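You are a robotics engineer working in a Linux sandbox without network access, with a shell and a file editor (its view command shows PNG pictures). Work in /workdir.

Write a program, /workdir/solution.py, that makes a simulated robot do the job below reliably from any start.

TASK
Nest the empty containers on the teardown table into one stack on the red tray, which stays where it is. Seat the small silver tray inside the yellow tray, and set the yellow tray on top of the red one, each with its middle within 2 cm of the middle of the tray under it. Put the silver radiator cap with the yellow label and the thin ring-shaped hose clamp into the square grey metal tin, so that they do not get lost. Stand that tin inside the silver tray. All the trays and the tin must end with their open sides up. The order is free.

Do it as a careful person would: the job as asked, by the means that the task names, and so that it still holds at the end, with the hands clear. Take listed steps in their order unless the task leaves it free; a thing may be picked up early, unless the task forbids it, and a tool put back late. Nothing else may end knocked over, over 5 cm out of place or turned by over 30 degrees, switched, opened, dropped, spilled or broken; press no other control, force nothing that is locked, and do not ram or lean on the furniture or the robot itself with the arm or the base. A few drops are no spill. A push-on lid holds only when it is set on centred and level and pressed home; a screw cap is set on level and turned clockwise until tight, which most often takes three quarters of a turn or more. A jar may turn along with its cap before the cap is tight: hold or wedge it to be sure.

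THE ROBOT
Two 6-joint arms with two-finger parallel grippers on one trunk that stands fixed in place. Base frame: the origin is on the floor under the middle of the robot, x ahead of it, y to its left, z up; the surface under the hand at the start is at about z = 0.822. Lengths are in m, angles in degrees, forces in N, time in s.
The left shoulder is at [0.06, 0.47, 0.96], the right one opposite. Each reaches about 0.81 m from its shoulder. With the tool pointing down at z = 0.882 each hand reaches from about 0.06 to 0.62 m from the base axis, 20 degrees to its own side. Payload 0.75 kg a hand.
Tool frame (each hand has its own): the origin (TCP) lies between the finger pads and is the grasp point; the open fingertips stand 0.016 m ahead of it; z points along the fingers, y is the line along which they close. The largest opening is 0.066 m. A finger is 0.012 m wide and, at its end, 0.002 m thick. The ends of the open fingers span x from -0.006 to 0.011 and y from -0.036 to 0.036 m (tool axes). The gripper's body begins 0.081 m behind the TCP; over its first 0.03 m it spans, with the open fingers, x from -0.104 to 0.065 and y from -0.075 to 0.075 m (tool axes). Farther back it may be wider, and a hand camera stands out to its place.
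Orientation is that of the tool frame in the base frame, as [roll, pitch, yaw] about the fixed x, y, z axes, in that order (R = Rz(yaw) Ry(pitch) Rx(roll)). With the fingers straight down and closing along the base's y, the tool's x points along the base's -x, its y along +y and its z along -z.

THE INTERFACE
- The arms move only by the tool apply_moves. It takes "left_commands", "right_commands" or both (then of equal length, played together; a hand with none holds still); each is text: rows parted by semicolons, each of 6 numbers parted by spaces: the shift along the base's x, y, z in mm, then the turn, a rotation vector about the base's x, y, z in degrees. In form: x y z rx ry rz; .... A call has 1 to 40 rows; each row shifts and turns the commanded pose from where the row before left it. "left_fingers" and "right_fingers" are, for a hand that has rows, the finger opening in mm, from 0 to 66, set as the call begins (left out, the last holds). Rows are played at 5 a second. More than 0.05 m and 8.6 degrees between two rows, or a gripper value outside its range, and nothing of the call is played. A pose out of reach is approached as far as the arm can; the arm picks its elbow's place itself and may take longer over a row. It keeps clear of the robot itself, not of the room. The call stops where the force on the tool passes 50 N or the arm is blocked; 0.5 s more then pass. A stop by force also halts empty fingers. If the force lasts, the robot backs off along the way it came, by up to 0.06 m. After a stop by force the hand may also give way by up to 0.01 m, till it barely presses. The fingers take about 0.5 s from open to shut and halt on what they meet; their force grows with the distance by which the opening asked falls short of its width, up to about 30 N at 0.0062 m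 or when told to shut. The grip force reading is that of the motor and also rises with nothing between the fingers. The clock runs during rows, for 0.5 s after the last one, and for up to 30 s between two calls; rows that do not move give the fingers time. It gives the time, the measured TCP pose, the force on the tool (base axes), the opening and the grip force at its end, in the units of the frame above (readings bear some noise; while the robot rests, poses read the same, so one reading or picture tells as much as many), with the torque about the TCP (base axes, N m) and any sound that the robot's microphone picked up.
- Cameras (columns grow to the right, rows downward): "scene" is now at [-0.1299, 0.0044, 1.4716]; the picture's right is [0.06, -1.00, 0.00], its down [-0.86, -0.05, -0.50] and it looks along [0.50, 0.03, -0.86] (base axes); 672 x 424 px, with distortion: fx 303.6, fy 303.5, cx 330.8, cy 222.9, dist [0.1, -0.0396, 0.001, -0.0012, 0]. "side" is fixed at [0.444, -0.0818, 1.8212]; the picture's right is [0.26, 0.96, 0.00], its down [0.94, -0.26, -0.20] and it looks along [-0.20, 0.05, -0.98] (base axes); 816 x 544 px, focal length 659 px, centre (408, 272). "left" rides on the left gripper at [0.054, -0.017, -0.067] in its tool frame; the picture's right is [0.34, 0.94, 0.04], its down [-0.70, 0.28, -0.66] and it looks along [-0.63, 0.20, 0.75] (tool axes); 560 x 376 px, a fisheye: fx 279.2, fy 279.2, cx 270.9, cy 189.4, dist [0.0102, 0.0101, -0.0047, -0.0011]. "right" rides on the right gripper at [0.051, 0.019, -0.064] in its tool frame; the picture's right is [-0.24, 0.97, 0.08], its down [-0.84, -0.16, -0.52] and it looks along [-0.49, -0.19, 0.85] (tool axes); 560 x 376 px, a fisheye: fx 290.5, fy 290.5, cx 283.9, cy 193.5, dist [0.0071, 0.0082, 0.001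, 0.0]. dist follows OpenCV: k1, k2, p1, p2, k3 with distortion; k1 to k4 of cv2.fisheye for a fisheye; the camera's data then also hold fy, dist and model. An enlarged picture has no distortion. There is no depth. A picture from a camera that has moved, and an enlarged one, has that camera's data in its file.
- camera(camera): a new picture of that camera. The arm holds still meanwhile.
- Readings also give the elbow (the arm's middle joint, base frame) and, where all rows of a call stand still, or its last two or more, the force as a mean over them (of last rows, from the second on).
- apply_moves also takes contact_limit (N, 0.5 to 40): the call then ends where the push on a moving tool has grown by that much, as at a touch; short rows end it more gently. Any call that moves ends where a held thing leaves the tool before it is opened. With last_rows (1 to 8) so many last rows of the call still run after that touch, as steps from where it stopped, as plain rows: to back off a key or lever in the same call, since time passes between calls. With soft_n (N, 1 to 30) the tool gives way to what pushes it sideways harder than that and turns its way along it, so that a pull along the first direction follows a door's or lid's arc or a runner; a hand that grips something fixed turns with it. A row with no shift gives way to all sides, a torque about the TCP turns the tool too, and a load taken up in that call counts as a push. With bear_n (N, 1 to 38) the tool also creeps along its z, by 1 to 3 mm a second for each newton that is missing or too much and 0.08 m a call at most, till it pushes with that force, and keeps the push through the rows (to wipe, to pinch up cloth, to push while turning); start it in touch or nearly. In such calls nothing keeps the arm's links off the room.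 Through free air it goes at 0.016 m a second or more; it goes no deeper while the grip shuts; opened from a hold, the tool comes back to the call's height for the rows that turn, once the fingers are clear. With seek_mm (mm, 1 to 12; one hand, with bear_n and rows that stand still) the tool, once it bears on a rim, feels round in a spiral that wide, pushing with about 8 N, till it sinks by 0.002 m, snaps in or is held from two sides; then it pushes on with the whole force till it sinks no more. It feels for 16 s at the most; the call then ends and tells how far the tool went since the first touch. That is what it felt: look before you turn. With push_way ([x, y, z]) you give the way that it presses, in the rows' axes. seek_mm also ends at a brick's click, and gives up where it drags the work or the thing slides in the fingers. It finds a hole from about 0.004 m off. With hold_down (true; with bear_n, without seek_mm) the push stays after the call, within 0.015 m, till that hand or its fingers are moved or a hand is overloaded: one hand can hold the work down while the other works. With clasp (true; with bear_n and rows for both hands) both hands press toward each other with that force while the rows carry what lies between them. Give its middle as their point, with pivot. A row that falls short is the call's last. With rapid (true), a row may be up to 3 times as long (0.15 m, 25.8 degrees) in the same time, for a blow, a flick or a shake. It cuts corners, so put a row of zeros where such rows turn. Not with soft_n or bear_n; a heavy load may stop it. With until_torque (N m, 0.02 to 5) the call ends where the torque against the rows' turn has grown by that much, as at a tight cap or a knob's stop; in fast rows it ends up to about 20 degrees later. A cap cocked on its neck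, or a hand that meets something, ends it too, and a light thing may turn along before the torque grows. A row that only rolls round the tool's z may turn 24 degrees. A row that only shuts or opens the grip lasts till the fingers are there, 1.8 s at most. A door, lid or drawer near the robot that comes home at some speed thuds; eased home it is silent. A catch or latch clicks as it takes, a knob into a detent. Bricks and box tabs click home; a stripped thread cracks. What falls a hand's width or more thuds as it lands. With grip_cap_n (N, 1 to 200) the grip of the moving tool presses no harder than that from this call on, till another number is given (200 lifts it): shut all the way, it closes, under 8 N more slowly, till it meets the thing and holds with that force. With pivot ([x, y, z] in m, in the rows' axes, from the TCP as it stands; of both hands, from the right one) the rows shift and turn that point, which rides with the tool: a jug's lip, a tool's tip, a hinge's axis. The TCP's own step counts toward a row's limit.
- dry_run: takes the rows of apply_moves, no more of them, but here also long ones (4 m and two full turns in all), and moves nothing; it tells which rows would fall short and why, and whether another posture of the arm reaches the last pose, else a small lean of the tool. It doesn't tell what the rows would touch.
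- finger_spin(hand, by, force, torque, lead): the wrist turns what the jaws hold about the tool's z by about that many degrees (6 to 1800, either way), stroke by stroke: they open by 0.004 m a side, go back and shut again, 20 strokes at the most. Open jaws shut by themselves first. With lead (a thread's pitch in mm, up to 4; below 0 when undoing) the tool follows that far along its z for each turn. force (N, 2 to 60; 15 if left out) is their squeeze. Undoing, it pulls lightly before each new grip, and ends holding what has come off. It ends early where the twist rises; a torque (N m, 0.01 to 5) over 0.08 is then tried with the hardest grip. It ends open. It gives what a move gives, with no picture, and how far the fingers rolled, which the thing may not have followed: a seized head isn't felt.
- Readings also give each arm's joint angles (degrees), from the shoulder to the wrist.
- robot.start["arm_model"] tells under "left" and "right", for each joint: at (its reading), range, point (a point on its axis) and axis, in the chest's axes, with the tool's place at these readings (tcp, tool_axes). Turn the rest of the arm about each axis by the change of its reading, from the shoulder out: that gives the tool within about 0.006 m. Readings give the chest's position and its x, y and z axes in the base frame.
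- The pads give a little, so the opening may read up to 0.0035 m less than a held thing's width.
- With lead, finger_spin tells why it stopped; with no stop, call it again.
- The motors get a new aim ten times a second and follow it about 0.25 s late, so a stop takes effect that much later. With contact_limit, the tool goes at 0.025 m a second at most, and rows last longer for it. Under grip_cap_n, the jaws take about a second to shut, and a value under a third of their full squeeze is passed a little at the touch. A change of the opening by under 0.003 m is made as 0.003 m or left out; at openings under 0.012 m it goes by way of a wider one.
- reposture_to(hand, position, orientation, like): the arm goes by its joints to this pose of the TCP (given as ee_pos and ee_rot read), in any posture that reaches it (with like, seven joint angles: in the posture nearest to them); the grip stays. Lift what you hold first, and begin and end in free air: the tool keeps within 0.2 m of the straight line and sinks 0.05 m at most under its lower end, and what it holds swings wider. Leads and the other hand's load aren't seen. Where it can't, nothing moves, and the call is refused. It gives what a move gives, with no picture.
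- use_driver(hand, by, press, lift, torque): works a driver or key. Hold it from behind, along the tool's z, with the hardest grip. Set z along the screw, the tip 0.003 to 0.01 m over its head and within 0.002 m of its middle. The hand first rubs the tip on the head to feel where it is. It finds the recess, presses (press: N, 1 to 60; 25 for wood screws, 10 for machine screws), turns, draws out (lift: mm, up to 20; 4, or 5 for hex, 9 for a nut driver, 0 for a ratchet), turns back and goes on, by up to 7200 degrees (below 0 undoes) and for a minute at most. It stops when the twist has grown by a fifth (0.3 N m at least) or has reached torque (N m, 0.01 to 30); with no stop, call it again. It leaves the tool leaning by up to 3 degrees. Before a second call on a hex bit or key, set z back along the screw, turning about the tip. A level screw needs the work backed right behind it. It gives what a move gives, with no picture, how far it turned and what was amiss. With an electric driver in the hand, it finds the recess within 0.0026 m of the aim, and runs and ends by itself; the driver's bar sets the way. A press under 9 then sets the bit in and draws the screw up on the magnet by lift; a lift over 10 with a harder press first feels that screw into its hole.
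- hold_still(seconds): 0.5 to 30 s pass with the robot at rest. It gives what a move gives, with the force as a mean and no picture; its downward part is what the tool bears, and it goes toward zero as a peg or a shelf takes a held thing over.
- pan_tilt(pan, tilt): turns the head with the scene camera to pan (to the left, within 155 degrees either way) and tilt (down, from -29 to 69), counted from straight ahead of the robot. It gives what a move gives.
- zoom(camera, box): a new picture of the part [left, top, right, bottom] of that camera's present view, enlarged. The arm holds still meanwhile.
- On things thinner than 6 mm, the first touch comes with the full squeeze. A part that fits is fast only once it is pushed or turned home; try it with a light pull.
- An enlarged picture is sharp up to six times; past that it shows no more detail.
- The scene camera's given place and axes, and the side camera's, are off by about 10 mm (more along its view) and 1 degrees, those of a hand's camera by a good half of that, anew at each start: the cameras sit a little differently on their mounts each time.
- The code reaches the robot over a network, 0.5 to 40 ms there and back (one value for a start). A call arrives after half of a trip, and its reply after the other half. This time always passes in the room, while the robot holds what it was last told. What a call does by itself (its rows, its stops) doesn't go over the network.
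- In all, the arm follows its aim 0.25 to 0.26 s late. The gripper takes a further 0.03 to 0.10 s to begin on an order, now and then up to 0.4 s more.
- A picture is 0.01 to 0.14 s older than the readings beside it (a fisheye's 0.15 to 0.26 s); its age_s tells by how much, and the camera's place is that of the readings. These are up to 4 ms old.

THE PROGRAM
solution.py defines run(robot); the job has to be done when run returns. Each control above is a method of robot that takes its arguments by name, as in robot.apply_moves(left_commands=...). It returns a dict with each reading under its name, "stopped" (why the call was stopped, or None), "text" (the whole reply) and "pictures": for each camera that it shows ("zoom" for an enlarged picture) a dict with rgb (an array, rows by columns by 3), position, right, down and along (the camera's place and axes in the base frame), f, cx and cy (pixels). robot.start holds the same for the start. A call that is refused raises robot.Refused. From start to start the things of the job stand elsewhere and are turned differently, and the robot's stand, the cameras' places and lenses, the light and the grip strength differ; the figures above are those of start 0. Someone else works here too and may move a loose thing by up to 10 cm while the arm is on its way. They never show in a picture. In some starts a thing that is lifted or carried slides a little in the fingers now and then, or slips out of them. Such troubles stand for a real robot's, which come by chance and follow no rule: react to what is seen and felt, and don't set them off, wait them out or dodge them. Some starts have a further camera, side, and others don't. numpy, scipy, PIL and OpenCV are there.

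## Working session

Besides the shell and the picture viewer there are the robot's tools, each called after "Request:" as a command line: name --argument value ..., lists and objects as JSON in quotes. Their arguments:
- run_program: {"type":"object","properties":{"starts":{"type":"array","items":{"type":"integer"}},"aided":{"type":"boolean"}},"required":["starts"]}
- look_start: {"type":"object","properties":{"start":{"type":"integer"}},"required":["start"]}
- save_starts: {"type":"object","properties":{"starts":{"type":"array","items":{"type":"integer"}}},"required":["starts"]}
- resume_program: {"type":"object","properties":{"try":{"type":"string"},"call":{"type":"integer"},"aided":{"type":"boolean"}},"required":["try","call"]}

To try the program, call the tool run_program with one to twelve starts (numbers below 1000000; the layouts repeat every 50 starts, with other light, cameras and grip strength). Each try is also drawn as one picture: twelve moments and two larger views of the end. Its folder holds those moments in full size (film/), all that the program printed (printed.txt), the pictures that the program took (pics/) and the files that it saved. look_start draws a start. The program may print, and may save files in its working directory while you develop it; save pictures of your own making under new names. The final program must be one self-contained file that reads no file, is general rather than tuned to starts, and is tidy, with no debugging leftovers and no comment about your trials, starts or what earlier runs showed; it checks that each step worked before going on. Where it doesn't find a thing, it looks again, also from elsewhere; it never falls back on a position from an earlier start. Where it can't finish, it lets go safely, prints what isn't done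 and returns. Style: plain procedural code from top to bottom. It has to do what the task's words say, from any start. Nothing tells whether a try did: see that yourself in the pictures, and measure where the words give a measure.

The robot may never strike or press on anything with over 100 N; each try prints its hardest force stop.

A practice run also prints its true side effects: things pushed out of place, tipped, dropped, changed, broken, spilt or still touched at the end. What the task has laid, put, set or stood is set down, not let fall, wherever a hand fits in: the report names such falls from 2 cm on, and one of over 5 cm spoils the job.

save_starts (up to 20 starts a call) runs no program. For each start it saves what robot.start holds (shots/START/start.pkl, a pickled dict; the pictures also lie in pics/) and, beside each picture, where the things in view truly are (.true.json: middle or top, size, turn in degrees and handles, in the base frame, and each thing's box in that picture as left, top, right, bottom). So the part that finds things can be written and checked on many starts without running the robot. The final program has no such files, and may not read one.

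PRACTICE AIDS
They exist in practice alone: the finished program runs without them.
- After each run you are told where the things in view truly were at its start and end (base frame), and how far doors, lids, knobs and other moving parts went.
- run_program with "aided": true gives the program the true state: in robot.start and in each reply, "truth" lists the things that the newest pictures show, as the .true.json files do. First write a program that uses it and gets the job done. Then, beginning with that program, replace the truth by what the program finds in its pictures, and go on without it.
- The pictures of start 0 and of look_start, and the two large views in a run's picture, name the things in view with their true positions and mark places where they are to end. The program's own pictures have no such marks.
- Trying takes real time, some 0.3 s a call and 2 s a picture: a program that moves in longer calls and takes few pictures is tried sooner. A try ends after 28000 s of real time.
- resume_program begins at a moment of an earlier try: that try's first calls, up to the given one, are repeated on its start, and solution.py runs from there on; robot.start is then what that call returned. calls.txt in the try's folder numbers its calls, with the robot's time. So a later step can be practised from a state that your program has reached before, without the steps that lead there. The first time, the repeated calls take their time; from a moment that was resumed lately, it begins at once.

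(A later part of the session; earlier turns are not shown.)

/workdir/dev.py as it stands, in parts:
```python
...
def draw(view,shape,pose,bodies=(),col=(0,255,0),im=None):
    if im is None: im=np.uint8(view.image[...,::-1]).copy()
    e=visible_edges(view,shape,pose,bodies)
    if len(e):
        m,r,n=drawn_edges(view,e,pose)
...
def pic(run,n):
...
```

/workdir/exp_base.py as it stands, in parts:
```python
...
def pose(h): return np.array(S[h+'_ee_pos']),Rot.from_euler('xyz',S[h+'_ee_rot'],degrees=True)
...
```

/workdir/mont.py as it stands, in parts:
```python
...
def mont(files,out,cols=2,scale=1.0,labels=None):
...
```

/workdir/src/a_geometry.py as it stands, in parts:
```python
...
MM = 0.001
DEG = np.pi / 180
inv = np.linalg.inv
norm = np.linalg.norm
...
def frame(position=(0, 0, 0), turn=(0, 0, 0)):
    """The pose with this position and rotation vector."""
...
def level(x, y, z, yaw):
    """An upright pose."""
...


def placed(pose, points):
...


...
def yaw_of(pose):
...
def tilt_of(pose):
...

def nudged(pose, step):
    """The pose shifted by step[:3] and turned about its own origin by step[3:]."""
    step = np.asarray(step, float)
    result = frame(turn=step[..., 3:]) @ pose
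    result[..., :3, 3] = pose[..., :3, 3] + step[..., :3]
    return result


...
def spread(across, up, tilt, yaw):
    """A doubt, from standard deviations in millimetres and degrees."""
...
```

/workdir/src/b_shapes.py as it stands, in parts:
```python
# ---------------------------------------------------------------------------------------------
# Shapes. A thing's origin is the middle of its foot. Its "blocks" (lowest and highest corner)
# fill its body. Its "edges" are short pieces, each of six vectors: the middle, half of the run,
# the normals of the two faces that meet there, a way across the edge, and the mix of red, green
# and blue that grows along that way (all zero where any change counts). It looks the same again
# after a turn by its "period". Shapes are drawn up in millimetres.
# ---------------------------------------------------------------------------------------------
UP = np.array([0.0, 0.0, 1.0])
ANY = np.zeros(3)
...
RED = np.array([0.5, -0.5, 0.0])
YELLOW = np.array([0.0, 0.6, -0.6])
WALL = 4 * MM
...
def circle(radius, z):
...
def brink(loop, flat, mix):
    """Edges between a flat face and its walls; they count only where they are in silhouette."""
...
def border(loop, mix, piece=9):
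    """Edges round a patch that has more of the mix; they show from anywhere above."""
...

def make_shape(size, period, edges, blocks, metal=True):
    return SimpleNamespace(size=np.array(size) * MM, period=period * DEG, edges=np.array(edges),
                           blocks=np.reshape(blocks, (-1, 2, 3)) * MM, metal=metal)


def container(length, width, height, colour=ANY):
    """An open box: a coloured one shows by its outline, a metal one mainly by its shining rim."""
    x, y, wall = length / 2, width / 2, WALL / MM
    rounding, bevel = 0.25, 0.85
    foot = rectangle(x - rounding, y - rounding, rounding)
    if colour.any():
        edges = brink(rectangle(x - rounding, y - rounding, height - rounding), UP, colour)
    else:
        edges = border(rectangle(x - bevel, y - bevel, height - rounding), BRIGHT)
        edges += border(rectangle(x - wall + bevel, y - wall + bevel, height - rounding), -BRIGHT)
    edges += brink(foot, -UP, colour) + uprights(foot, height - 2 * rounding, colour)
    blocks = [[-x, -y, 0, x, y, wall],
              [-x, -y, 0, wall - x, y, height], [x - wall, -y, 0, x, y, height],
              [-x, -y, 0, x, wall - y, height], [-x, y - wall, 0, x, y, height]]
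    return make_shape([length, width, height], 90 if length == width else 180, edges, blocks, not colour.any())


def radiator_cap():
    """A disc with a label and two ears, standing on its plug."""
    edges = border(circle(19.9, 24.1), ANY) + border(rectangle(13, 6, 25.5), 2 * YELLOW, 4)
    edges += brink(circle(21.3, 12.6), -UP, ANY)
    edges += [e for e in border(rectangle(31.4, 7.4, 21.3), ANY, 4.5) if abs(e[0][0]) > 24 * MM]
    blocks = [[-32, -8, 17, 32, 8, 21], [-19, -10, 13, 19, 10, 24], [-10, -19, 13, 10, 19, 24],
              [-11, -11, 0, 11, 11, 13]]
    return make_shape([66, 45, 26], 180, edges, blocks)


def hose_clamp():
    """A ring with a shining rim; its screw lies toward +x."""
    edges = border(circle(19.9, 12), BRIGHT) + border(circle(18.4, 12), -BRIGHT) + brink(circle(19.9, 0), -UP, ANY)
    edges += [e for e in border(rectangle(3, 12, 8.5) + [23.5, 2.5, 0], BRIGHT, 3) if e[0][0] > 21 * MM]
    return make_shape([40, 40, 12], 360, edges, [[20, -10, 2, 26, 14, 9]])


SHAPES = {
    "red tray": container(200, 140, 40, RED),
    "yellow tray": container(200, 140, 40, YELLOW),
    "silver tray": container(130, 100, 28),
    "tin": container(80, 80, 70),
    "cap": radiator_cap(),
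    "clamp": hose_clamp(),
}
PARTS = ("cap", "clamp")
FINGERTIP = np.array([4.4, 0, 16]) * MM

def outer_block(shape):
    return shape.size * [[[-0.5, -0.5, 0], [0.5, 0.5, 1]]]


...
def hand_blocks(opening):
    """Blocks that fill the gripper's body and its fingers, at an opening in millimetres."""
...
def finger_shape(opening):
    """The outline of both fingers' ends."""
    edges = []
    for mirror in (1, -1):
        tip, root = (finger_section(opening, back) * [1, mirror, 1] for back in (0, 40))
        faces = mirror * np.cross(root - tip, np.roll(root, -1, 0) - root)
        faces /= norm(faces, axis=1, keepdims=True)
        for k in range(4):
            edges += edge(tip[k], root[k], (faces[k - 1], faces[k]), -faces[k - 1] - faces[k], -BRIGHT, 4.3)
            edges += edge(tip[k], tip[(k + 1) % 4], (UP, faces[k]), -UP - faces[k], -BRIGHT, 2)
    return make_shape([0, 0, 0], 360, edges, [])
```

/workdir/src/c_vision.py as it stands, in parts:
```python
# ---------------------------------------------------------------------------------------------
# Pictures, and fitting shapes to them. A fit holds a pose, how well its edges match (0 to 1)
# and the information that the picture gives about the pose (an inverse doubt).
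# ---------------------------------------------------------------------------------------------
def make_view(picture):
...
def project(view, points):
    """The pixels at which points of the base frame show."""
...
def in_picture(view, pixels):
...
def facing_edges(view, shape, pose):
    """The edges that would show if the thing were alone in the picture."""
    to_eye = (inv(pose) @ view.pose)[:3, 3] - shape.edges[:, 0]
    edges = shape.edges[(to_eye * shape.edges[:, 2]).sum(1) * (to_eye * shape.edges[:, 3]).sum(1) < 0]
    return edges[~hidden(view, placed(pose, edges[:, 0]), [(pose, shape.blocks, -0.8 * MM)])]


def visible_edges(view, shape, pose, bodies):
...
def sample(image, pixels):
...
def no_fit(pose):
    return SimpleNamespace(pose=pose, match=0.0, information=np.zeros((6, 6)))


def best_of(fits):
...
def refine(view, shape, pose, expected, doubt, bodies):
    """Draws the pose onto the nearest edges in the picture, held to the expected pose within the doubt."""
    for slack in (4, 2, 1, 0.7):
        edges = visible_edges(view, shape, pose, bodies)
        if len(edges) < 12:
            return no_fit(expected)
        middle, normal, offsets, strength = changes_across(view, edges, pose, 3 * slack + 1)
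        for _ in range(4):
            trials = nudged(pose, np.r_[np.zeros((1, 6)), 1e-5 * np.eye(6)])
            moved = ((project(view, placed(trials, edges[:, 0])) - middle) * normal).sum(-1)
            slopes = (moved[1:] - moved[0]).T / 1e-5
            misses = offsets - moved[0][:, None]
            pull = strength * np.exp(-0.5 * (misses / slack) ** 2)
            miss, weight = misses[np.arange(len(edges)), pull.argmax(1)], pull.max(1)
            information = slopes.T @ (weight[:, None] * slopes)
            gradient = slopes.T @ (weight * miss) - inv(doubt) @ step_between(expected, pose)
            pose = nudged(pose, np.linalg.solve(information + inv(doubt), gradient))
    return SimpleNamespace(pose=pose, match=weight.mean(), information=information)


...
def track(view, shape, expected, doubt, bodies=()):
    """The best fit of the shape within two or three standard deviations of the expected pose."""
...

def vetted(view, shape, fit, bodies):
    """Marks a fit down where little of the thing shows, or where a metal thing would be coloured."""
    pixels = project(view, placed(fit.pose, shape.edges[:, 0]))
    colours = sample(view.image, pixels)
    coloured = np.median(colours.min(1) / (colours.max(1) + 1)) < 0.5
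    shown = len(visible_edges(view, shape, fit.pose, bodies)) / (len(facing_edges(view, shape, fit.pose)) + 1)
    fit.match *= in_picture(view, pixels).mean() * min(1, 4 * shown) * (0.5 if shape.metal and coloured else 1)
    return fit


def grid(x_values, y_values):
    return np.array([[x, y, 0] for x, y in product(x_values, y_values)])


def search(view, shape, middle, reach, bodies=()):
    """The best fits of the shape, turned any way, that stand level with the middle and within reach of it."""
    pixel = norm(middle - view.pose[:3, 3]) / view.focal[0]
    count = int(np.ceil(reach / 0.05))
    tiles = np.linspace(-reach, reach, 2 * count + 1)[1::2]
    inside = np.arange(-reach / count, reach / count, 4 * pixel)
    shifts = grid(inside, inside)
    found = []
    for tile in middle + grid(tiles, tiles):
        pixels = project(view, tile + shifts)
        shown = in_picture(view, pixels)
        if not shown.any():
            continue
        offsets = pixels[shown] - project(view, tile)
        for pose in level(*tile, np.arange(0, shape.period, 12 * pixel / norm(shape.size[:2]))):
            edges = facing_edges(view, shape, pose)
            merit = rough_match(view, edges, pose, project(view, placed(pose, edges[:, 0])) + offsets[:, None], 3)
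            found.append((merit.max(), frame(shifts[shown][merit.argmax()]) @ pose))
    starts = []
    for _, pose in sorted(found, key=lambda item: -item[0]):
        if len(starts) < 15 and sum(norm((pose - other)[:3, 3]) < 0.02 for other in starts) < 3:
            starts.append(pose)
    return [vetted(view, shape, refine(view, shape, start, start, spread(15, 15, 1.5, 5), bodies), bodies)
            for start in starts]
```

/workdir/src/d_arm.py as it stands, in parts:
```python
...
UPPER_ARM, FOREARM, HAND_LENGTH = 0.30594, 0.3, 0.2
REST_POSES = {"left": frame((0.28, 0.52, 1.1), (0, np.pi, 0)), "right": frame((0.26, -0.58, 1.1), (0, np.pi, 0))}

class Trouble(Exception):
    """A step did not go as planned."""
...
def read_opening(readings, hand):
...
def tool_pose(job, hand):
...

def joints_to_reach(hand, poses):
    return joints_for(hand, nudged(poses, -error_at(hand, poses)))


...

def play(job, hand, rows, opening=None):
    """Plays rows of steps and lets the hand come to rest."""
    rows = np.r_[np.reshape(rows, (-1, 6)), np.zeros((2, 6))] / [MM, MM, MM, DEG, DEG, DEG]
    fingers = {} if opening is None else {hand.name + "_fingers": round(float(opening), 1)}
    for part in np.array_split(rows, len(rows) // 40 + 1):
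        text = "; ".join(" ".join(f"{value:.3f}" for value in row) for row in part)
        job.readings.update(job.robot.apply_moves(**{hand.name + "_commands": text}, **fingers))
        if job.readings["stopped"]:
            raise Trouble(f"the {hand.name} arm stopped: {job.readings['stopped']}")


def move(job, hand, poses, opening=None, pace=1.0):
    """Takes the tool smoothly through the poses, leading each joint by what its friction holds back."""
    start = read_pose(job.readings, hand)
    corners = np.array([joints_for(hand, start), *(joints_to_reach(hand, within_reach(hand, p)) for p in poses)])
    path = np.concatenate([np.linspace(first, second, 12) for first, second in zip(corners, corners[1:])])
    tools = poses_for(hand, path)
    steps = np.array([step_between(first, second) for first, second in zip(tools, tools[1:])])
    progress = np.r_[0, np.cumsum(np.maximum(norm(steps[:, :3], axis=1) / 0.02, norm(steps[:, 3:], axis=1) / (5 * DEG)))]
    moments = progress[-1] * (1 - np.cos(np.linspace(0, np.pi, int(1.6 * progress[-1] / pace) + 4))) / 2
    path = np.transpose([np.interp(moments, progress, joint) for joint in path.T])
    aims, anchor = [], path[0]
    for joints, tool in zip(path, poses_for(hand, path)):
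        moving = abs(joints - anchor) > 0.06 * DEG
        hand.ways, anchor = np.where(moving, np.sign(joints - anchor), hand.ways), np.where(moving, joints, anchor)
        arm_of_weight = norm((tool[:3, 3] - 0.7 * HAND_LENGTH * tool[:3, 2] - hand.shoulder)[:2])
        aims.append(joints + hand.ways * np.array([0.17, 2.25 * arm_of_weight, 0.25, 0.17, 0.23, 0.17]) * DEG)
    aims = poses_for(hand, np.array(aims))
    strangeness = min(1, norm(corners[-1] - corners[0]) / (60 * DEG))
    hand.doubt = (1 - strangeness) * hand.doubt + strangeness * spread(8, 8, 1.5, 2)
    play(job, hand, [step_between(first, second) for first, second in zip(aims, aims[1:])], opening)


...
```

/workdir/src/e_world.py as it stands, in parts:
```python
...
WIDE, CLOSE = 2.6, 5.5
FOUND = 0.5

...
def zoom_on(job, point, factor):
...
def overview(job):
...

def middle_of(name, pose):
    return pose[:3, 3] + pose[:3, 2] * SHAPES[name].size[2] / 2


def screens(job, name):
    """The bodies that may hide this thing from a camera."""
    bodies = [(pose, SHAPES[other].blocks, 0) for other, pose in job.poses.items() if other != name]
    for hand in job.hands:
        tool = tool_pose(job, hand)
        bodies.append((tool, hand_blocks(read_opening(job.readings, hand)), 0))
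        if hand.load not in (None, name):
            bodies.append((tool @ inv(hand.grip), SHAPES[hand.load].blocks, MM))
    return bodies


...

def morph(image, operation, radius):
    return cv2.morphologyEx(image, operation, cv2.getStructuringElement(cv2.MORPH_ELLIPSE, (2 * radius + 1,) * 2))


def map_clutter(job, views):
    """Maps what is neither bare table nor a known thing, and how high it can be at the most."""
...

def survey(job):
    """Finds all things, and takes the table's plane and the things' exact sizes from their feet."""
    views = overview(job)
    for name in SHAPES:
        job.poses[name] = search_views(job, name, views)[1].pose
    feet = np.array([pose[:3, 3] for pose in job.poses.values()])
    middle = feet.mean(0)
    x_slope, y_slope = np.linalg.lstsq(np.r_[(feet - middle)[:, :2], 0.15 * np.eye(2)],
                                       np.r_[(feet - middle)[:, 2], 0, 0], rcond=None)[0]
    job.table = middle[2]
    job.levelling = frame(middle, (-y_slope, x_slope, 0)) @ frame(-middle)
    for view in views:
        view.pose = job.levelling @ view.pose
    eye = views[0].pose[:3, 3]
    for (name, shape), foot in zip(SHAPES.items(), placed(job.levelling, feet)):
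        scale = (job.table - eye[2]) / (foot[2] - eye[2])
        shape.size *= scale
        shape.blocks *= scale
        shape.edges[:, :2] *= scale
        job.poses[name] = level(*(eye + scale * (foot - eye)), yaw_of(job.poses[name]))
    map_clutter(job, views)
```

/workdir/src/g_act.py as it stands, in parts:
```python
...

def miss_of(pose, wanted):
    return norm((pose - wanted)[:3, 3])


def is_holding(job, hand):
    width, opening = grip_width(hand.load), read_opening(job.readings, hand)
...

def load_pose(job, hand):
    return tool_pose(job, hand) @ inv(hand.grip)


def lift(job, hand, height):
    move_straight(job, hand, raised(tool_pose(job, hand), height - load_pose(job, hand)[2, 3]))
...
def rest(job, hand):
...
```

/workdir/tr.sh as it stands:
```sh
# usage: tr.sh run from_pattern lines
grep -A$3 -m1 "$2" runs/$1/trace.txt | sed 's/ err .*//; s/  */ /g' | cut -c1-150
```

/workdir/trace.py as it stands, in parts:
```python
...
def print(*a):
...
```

View /workdir/v/a.png

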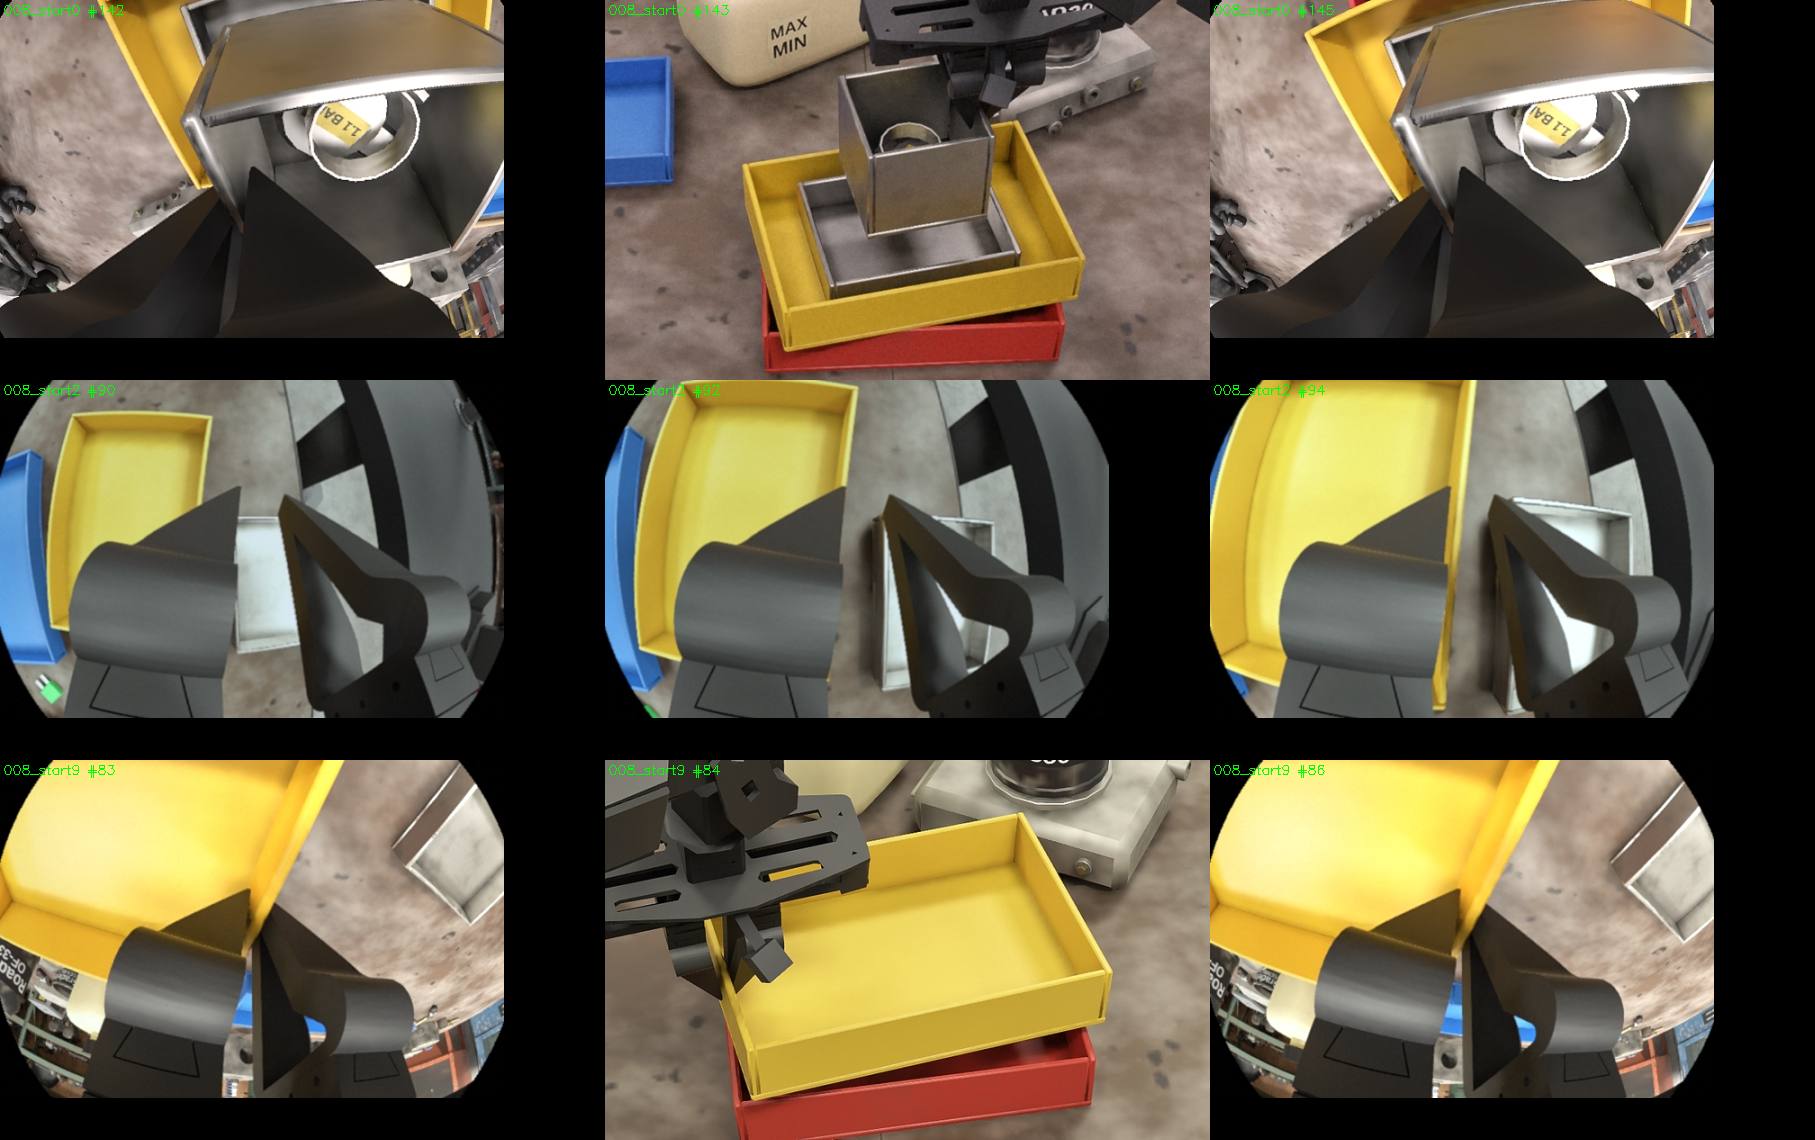

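```bash
cd /workdir && for d in runs/007* runs/008*; do echo "== $d: $(grep -v '^ \|^PLAN' $d/trace.txt | sort | uniq -c | cut -c5-90 | tr '\n' ';' | cut -c1-330)"; done; python3 -c "
import json
print([t for t in json.load(open('shots/0/pics/000_scene.true.json'))['things'] if 'cap' in t['name']])"; sh tr.sh 008_start4 "TEXT" 12
```

```text
== runs/007_start1: 
== runs/007_start11: 
== runs/008_start0:   1 calls 301 pictures 158 cpu 128;  1 the right arm stopped: stopped in row 4 (right hand): the force on the tool passed;  1 the right arm stopped: stopped in row 8 (right hand): the force on the tool passed;  2 the silver tray is not where it was;  1 the tin does not go down to its place;
== runs/008_start10:   1 calls 164 pictures 89 cpu 97;  1 the yellow tray is not where it was;
== runs/008_start12:   1 calls 200 pictures 105 cpu 108;  1 the right arm stopped: stopped in row 11 (right hand): the held thing left the too;
== runs/008_start13:   1 calls 184 pictures 98 cpu 122;
== runs/008_start2:   1 calls 205 pictures 113 cpu 114;  1 the cap is not where it was;  9 the yellow tray is not where it was;
== runs/008_start3:   1 calls 181 pictures 97 cpu 104;
== runs/008_start4:   1 ;  1 <run_path>.Trouble: the cap is nowhere to be seen;  1 CRASH Traceback (most recent call last):;  1 calls 57 pictures 39 cpu 84;  1 the cap is not where it was;  1 the right arm stopped: stopped in row 9 (right hand): the held thing left the tool;
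== runs/008_start5:   1 calls 157 pictures 83 cpu 91;
== runs/008_start6:   1 calls 162 pictures 88 cpu 108;  1 no hand can bring the silver tray to the yellow tray;
== runs/008_start7:   1 calls 171 pictures 90 cpu 105;  1 the clamp is not where it was;
== runs/008_start8:   1 calls 155 pictures 84 cpu 92;
== runs/008_start9:   1 calls 218 pictures 115 cpu 113;  1 the red tray is not where it was;  1 the yellow tray does not go down to its place;
[{'name': 'radiator cap', 'centre': [0.352, -0.197, 0.835], 'size': [0.066, 0.045, 0.026], 'yaw': -141.0, 'tilt': 0, 'foot_top_z': [0.822, 0.847], 'box': [407, 175, 429, 195]}]
 TEXT 42 stopped in row 9 (right hand): the held thing left the tool; the commanded pose is now the measured one ['stopped in row 9 (right hand): the 
 #44 move right [ 0.0 0.0 104.4] miss [-0.1 -0.4 -9.4 -0.8 1.1 -0.2] strain 0.00
 #45 sight red tr m0.84 n49 ok [-1.0 0.4 -0.5 0.2 -0.1 0.1]
 #45 sight tin m0.61 n102 ok [ 3.4 0.4 2.6 0.1 0.7 -0.4]
 #46 move right [-138.0 -283.8 126.0] miss [ 0.0 0.9 4.3 0.7 -0.5 0.0] strain 0.00
the right arm stopped: stopped in row 9 (right hand): the held thing left the tool; the commanded pose is now the measured one
 #47 fit red tray m0.89 [ 438.7 -170.4 806.3] yaw 152.6 tilt 0.4 from guess [-0.1 -0.0 -0.0 -0.2 0.3 -0.0]
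 #48 fit yellow tray m0.88 [444.9 219.0 806.2] yaw 92.3 tilt 0.6 from guess [-0.2 -0.0 -0.1 -0.2 0.6 0.1]
 #49 fit silver tray m0.79 [307.3 37.6 806.1] yaw 85.5 tilt 0.3 from guess [ 0.2 0.0 -0.2 0.1 -0.2 0.1]
 #50 fit tin m0.61 [ 413.4 -466.8 806.4] yaw 6.3 tilt 1.4 from guess [ 1.4 -1.5 0.1 -1.0 -0.9 0.1]
 #51 fit cap m0.24 [ 374.9 -265.0 823.4] yaw 14.7 tilt 5.9 from guess [-16.3 30.2 -23.9 -1.8 -6.1 9.0]
 #55 fit cap m0.33 [ 624.4 -299.9 802.2] yaw 130.8 tilt 0.9 from guess [ 1.6 -4.0 -8.5 0.4 -0.4 93.8]
 #56 fit cap m0.32 [ 675.0 -303.8 794.2] yaw 64.5 tilt 11.0 from guess [ 2.6 -0.7 -5.3 4.8 9.0 2.8]grep: runs/007_start1/trace.txt: No such file or directory
grep: runs/007_start11/trace.txt: No such file or directory
```

```bash
cd /workdir && rm -rf src_v1 && cp -r src src_v1 && python3 - <<'EOF'
import re
def sub(f,a,b,n=1):
    s=open(f).read(); assert s.count(a)>=1,(f,a); open(f,'w').write(s.replace(a,b) if n==0 else s.replace(a,b,n))
f='src/b_shapes.py'
sub(f,'''# Shapes. A thing's origin is the middle of its foot. Its "blocks" (lowest and highest corner)
# fill its body. Its "edges" are short pieces, each of six vectors: the middle, half of the run,
# the normals of the two faces that meet there, a way across the edge, and the mix of red, green
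# and blue that grows along that way (all zero where any change counts). It looks the same again
# after a turn by its "period". Shapes are drawn up in millimetres.''',
'''# Shapes. A thing's origin is the middle of its foot. Its "blocks" (lowest and highest corner, in
# the frame "core") fill its body. Its "edges" are short pieces, each of six vectors: the middle,
# half of the run, the normals of the two faces that meet there, a way across the edge, and the
# mix of red, green and blue that grows along that way (all zero where any change counts). It
# looks the same again after a turn by its "period", and the fingertips take it at the height
# "tips". Shapes are drawn up in millimetres.''')
sub(f,'''def make_shape(size, period, edges, blocks, metal=True):
    return SimpleNamespace(size=np.array(size) * MM, period=period * DEG, edges=np.array(edges),
                           blocks=np.reshape(blocks, (-1, 2, 3)) * MM, metal=metal)


def container(length, width, height, colour=ANY):''','''def make_shape(edges, blocks=(), size=(0, 0, 0), period=360, tips=0, metal=True):
    return SimpleNamespace(edges=np.array(edges), blocks=np.reshape(blocks, (-1, 2, 3)) * MM, core=np.eye(4),
                           size=np.array(size) * MM, period=period * DEG, tips=tips * MM, metal=metal)


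def container(length, width, height, tips, colour=ANY):''')
sub(f,'''    return make_shape([length, width, height], 90 if length == width else 180, edges, blocks, not colour.any())''',
'''    return make_shape(edges, blocks, (length, width, height), 90 if length == width else 180, tips, not colour.any())''')
sub(f,'''              [-11, -11, 0, 11, 11, 13]]
    return make_shape([66, 45, 26], 180, edges, blocks)''','''              [-15, -15, 13, 15, 15, 24], [-10, -10, 0, 10, 10, 13]]
    return make_shape(edges, blocks, (66, 45, 26), 180, 14)''')
sub(f,'''    edges += brink(circle(21.3, 12.6), -UP, ANY)
''','''    edges += border(circle(21.3, 12.6), ANY) + border(circle(13, 0), ANY)
''')
sub(f,'''    return make_shape([40, 40, 12], 360, edges, [[20, -10, 2, 26, 14, 9]])


SHAPES = {
    "red tray": container(200, 140, 40, RED),
    "yellow tray": container(200, 140, 40, YELLOW),
    "silver tray": container(130, 100, 28),
    "tin": container(80, 80, 70),
    "cap": radiator_cap(),
    "clamp": hose_clamp(),
}
''','''    return make_shape(edges, [20, -10, 2, 26, 14, 9], (40, 40, 12), 360, 3)


def ways_to_lie(shape, *ways):
    """The upright shape, and one for each other way: angles about x, y and z, and the fingertips' height."""
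    shapes = [shape]
    for *angles, tips in ways:
        core = frame(turn=Rotation.from_euler("XYZ", angles, degrees=True).as_rotvec())
        edges = shape.edges.copy()
        edges[:, :5] = edges[:, :5] @ core[:3, :3].T
        core[:3, 3] = *(-core[:2, 2] * shape.size[2] / 2), -edges[:, 0, 2].min()
        edges[:, 0] += core[:3, 3]
        shapes.append(SimpleNamespace(edges=edges, blocks=shape.blocks.copy(), core=core, period=2 * np.pi, tips=tips * MM,
                                      size=np.r_[shape.size[:2], edges[:, 0, 2].max()], metal=shape.metal))
    return shapes


WAYS = {
    "red tray": ways_to_lie(container(200, 140, 40, 14, RED)),
    "yellow tray": ways_to_lie(container(200, 140, 40, 14, YELLOW), (17, 0, 0, 0), (0, 13, 0, 0)),
    "silver tray": ways_to_lie(container(130, 100, 28, 10), (23, 0, 0, 0), (0, 19, 0, 0)),
    "tin": ways_to_lie(container(80, 80, 70, 50), (24, 0, 0, 0), (62, 0, 0, 0), (90, 0, 0, 0)),
    "cap": ways_to_lie(radiator_cap(), (180, 0, 0, 4), (52, 0, -33, 4), (52, 0, 0, 4), (52, 0, 33, 4)),
    "clamp": ways_to_lie(hose_clamp(), (180, 0, 0, 3), (0, 90, -60, 16), (0, 90, 60, 16)),
}
SHAPES = {name: shapes[0] for name, shapes in WAYS.items()}
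''')
sub(f,"    return make_shape([0, 0, 0], 360, edges, [])","    return make_shape(edges)")

f='src/c_vision.py'
sub(f,"[(pose, shape.blocks, -0.8 * MM)]","[(pose @ shape.core, shape.blocks, -0.8 * MM)]")
sub(f,'''# Pictures, and fitting shapes to them. A fit holds a pose, how well its edges match (0 to 1)
# and the information that the picture gives about the pose (an inverse doubt).''',
'''# Pictures, and fitting shapes to them. A fit holds a shape (None where too little of it is in
# view), its pose, how well its edges match (0 to 1) and the information that the picture gives
# about the pose (an inverse doubt).''')
sub(f,"SimpleNamespace(pose=pose, match=0.0,","SimpleNamespace(shape=None, pose=pose, match=0.0,")
sub(f,"SimpleNamespace(pose=pose, match=weight.mean()","SimpleNamespace(shape=shape, pose=pose, match=weight.mean()")
EOF
cat > t11.py <<'EOF'
from dev import *
v=make_view(pic('008_start4',51))
ims=[]
for sh in WAYS['cap']:
    sh.metal=False
    F=search(v,sh,np.array([0.385,-0.28,0.806]),0.05); b=best_of(F); print('%.2f'%b.match,b.pose[:3,3]/MM,yaw_of(b.pose)/DEG,tilt_of(b.pose)/DEG,sh.size/MM)
    c=project(v,b.pose[:3,3]+[0,0,.015]).astype(int); big=cv2.resize(np.uint8(v.image[...,::-1]),None,fx=3,fy=3,interpolation=cv2.INTER_CUBIC)
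    v3=SimpleNamespace(**{**vars(v),'focal':v.focal*3,'centre':v.centre*3+1,'size':v.size*3})
    im=draw(v3,sh,b.pose,im=big); im=cv2.copyMakeBorder(im,250,250,250,250,0); ims.append(im[c[1]*3:c[1]*3+500,c[0]*3:c[0]*3+500])
mont(ims,'v/a.png',3,1)
EOF
python3 t11.py
```

```text
0.27 [ 370.6 -263.7  822.8] 25.140616779571516 1.1064593555848408 [66.0 45.0 26.0]
0.29 [ 388.3 -272.0  814.8] -158.7032413633804 0.24978042608796727 [66.0 45.0 25.5]
0.31 [ 394.0 -271.6  798.5] -117.05350882460104 1.910057811327972 [66.0 45.0 40.6]
0.56 [ 385.1 -275.8  805.1] -159.84353203709958 3.9554385262013008 [66.0 45.0 40.3]
0.29 [ 397.1 -286.9  777.2] 165.2078561535279 1.7531604751056917 [66.0 45.0 40.6]
```

View /workdir/v/a.png

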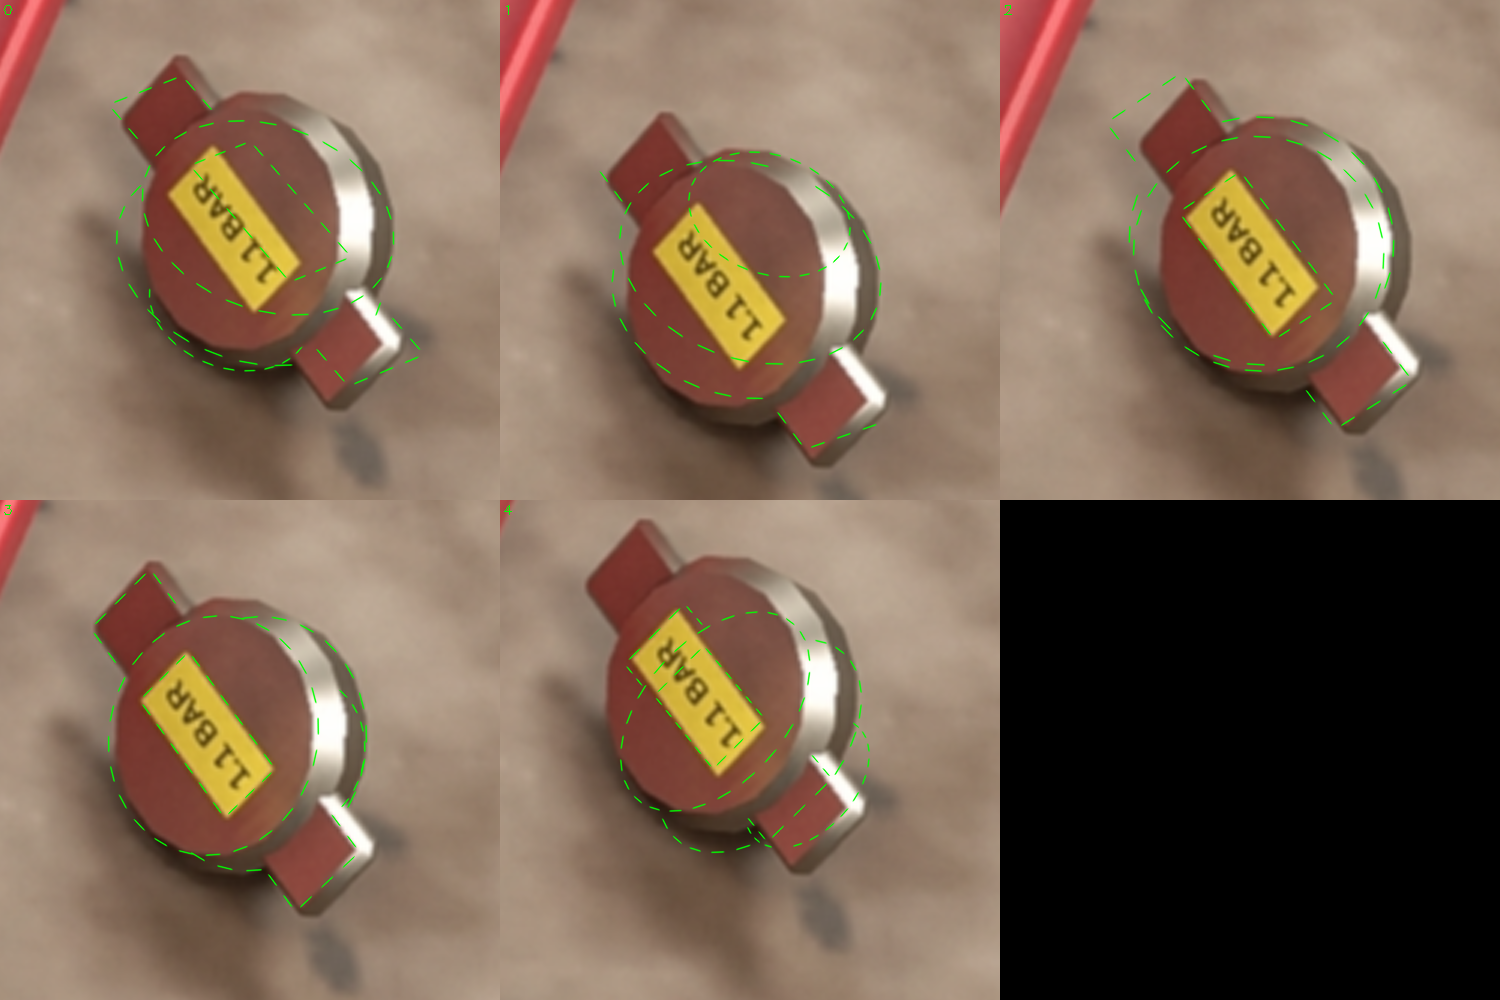

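```bash
cd /workdir && cat > ed.py <<'EOF'
def sub(f,a,b,n=1):
    f='/workdir/src/'+f if '/' not in f else f
    s=open(f).read(); assert s.count(a)>=1,(f,a); open(f,'w').write(s.replace(a,b) if n==0 else s.replace(a,b,n))
def between(f,a,b,new):
    f='/workdir/src/'+f if '/' not in f else f
    s=open(f).read(); i=s.index(a); j=len(s) if b is None else s.index(b,i+1); open(f,'w').write(s[:i]+new+s[j:])
EOF
python3 - <<'EOF'
import sys; sys.path.insert(0,'/workdir')
from ed import *
sub('b_shapes.py','''def outer_block(shape):''','''def is_tipped(shape):
    return abs(shape.core[2, 2]) < 0.99


def outer_block(shape):''')
between('c_vision.py','def vetted','def grid','''def fit_bias(view, shape, pose):
    """The doubt that is left in the best of fits, since the picture's edges are not quite the model's."""
    ray = np.r_[(pose - view.pose)[:3, 3], 0, 0, 0]
    return ((1.2 if shape.metal else 0.5) * MM / shape.size[0]) ** 2 * (np.outer(ray, ray) + spread(60, 60, 130, 60))


def vetted(view, fit, bodies):
    """Marks a fit down where little of the thing shows, or where upright metal would be coloured."""
    shape = fit.shape
    if shape:
        pixels = project(view, placed(fit.pose, shape.edges[:, 0]))
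        colours = sample(view.image, pixels)
        coloured = shape.metal and not is_tipped(shape) and np.median(colours.min(1) / (colours.max(1) + 1)) < 0.5
        shown = len(visible_edges(view, shape, fit.pose, bodies)) / (len(facing_edges(view, shape, fit.pose)) + 1)
        fit.match *= in_picture(view, pixels).mean() * min(1, 4 * shown) * (0.5 if coloured else 1)
    return fit


''')
sub('c_vision.py','''    return [vetted(view, shape, refine(view, shape, start, start, spread(15, 15, 1.5, 5), bodies), bodies)
            for start in starts]''','''    doubt = spread(15, 15, 10 if is_tipped(shape) else 1.5, 5)
    return [vetted(view, refine(view, shape, start, start, doubt, bodies), bodies) for start in starts]''')

between('d_arm.py','def play','def move(','''def play(job, hand, rows, opening=None):
    """Plays rows of steps and lets the hand come to rest."""
    rows = np.r_[np.reshape(rows, (-1, 6)), np.zeros((2, 6))] / [MM, MM, MM, DEG, DEG, DEG]
    fingers = {} if opening is None else {hand.name + "_fingers": round(min(float(opening), WIDEST_OPENING), 1)}
    for part in np.array_split(rows, len(rows) // 40 + 1):
        text = "; ".join(" ".join(f"{value:.3f}" for value in row) for row in part)
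        try:
            job.readings.update(job.robot.apply_moves(**{hand.name + "_commands": text}, **fingers))
        except job.robot.Refused as refusal:
            raise Trouble(f"a move of the {hand.name} arm was refused: {refusal}") from refusal
        if job.readings["stopped"]:
            hand.ways = np.zeros(6)
            raise Trouble(job.readings["stopped"])


''')
sub('d_arm.py','REST_POSES = {"left": frame((0.28, 0.52, 1.1), (0, np.pi, 0)), "right": frame((0.26, -0.58, 1.1), (0, np.pi, 0))}',
 'WIDEST_OPENING = 66\nDOWNWARD = frame(turn=(0, np.pi, 0))\nREST_POSES = {"left": level(0.28, 0.52, 1.1, 0) @ DOWNWARD, "right": level(0.26, -0.58, 1.1, 0) @ DOWNWARD}')
sub('d_arm.py','strangeness * spread(8, 8, 1.5, 2)','strangeness * spread(8, 8, 1.5, 2) * (1 + min(job.setbacks, 2))')

between('e_world.py','def screens','def morph','''def body_of(name, pose, margin=0.0):
    return pose @ SHAPES[name].core, SHAPES[name].blocks, margin


def screens(job, name):
    """The bodies that may hide this thing from a camera."""
    bodies = [body_of(other, pose) for other, pose in job.poses.items() if other != name]
    for hand in job.hands:
        bodies.append((tool_pose(job, hand), hand_blocks(read_opening(job.readings, hand)), 0))
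        if hand.load not in (None, name):
            bodies.append(body_of(hand.load, load_pose(job, hand), MM))
    return bodies


def settled(job, name, view, pose, match):
    """The pose, made level and exact in height where the thing stands flat on a known face."""
    faces = [job.table]
    for other, under in job.poses.items():
        if other not in (name, *PARTS) and (abs((inv(under) @ pose)[:2, 3]) < SHAPES[other].size[:2] / 2).all():
            faces += [under[2, 3] + SHAPES[other].size[2]] if name == "yellow tray" else [under[2, 3] + WALL] * fits_into(name, other)
    eye = view.pose[:3, 3]
    flat = level(*(eye + (pose[:3, 3] - eye) * (max(faces) - eye[2]) / (pose[2, 3] - eye[2])), yaw_of(pose))
    fit = refine(view, SHAPES[name], flat, flat, spread(3, 0.01, 0.01, 3), screens(job, name))
    return fit.pose if fit.match > match - 0.12 else pose


def fits_into(name, other):
    return bool(SHAPES[name].size[0] < 0.9 * SHAPES[other].size[0])


def note_place(job, name, view, fit):
    """A part is handled as it lies, while a container keeps its upright shape."""
    SHAPES[name] = fit.shape if name in PARTS else WAYS[name][0]
    job.poses[name] = settled(job, name, view, fit.pose @ fit.shape.core @ inv(SHAPES[name].core), fit.match)


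def close_fit(job, name, shape, guess):
    """A close view of the thing near the guessed pose, and the best fit in it; the guess is favoured."""
    bodies = screens(job, name)
    view = zoom_on(job, guess[:3, 3] + shape.size[2] / 2 * UP, CLOSE if shape.metal else 0.85 * CLOSE)
    near = best_of([vetted(view, track(view, shape, guess, doubt, bodies), bodies)
                    for doubt in (spread(3, 3, 1, 2), spread(12, 12, 5, 5))])
    other = best_of([fit for way in WAYS[name] for fit in search(view, way, guess[:3, 3], 0.02, bodies)])
    view.maps.clear()
    return view, near if near.match > min(other.match, max(FOUND, other.match - 0.15)) else other


def search_views(job, name, views, shapes, rises):
    """The best fit of these shapes at these heights over the table, each good guess checked in a close view."""
    bodies = screens(job, name)
    guesses = [fit for view, shape, rise in product(views, shapes, rises)
               for fit in search(view, shape, np.array([0.45, 0, job.table + rise]), 0.7, bodies) if fit.shape]
    checked = [(None, best_of([]))]
    while guesses and len(checked) < 6 and checked[-1][1].match < SURE:
        guess = best_of(guesses)
        checked.append(close_fit(job, name, guess.shape, guess.pose))
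        guesses = [other for other in guesses if miss_of(other.pose, guess.pose) > 0.03]
    return max(checked, key=lambda pair: pair[1].match)


def search_table(job, name, views):
    """Looks for the thing upright on the table and then lying in any way, also on other things."""
    view, fit = search_views(job, name, views, WAYS[name][:1], [0])
    return (view, fit) if fit.match > FOUND else search_views(job, name, views, WAYS[name], [0, 0.04, 0.08])


def locate(job, name):
    """Tells whether the scene camera finds the thing: first where it should be, then anywhere."""
    view, fit = close_fit(job, name, SHAPES[name], job.poses[name]) if name in job.poses else (None, best_of([]))
    if fit.match <= FOUND:
        view, fit = search_table(job, name, overview(job))
    if fit.match > FOUND:
        note_place(job, name, view, fit)
    return fit.match > FOUND


''')
between('e_world.py','def middle_of','def body_of','')
sub('e_world.py','FOUND = 0.5','FOUND, SURE = 0.5, 0.6')
between('e_world.py','def survey',None,'''def survey(job):
    """Finds the things, and takes the table's plane and the things' exact sizes from their feet."""
    views = overview(job)
    for name in SHAPES:
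        fit = search_table(job, name, views)[1]
        if fit.match > FOUND and (name in PARTS or not is_tipped(fit.shape)):
            SHAPES[name], job.poses[name] = fit.shape, fit.pose
    if len(job.poses) < 3:
        raise Trouble("the things are not in view")
    feet = np.array([pose[:3, 3] for pose in job.poses.values()])
    middle = feet.mean(0)
    x_slope, y_slope = np.linalg.lstsq(np.r_[(feet - middle)[:, :2], 0.15 * np.eye(2)],
                                       np.r_[(feet - middle)[:, 2], 0, 0], rcond=None)[0]
    job.table = middle[2]
    job.levelling = frame(middle, (-y_slope, x_slope, 0)) @ frame(-middle)
    for view in views:
        view.pose = job.levelling @ view.pose
    eye = views[0].pose[:3, 3]
    for name, foot in zip(job.poses, placed(job.levelling, feet)):
        scale = (job.table - eye[2]) / (foot[2] - eye[2])
        job.poses[name] = level(*(eye + scale * (foot - eye)), yaw_of(job.poses[name]))
        for shape in WAYS[name]:
            for lengths in (shape.size, shape.blocks, shape.edges[:, :2], shape.core[:3, 3]):
                lengths *= scale
    map_clutter(job, views)
''')
sub('a_geometry.py','def nudged','def miss_of(pose, wanted):\n    return norm((pose - wanted)[:3, 3])\n\n\ndef nudged')
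sub('d_arm.py','def joints_to_reach','def load_pose(job, hand):\n    return tool_pose(job, hand) @ inv(hand.grip)\n\n\ndef joints_to_reach')
EOF
grep -h "fit " runs/008*/trace.txt | awk '{n=$3; for(i=1;i<=NF;i++) if($i ~ /^m[01]\./) print n, substr($i,2)}' | sort | awk '{a[$1]=a[$1]" "$2; c[$1]++} END{for(k in a) print k, c[k], substr(a[k],1,120)}'; for d in runs/008*; do grep -m6 "fit " $d/trace.txt | sed 's/.*m[01]\.[0-9]* \[//; s/\] yaw.*//' | awk '{printf "%s ", $3} END{print ""}'; done
```

```text
tin 90  0.52 0.53 0.54 0.56 0.58 0.61 0.61 0.61 0.61 0.61 0.61 0.61 0.62 0.62 0.62 0.63 0.63 0.63 0.63 0.64 0.65 0.65 0.65 0.65
cap 20  0.15 0.16 0.24 0.31 0.32 0.33 0.76 0.77 0.78 0.79 0.79 0.80 0.80 0.80 0.81 0.81 0.81 0.82 0.82 0.85
red 90  0.77 0.81 0.82 0.84 0.84 0.84 0.84 0.84 0.84 0.85 0.85 0.86 0.86 0.86 0.87 0.87 0.87 0.87 0.87 0.87 0.87 0.87 0.87 0.87
yellow 90  0.72 0.77 0.78 0.80 0.81 0.82 0.82 0.82 0.83 0.83 0.84 0.84 0.84 0.84 0.84 0.84 0.84 0.84 0.85 0.86 0.86 0.86 0.86 0.86
clamp 26  0.72 0.73 0.75 0.77 0.77 0.77 0.78 0.79 0.79 0.79 0.79 0.79 0.79 0.79 0.79 0.79 0.80 0.80 0.80 0.81 0.82 0.82 0.82 0.83
silver 90  0.63 0.64 0.65 0.66 0.66 0.66 0.67 0.67 0.67 0.67 0.67 0.67 0.68 0.68 0.68 0.68 0.68 0.68 0.68 0.68 0.68 0.68 0.68 0.69
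808.2 808.1 805.1 801.7 809.3 806.4 
839.8 839.8 840.0 838.2 839.0 837.4 
828.3 829.6 829.1 824.0 825.3 828.8 
814.2 818.7 818.9 806.1 811.0 815.2 
818.6 813.9 811.1 816.3 819.8 816.0 
819.5 818.4 818.9 813.2 820.5 819.7 
807.4 803.9 806.3 803.8 809.2 807.2 
812.5 812.5 814.6 803.1 812.4 811.2 
821.4 821.1 818.8 819.4 818.8 815.8 
834.7 837.1 833.2 828.1 830.7 830.9 
817.0 815.4 816.3 811.8 820.0 816.0 
825.9 822.0 820.8 824.9 826.1 821.4 
```

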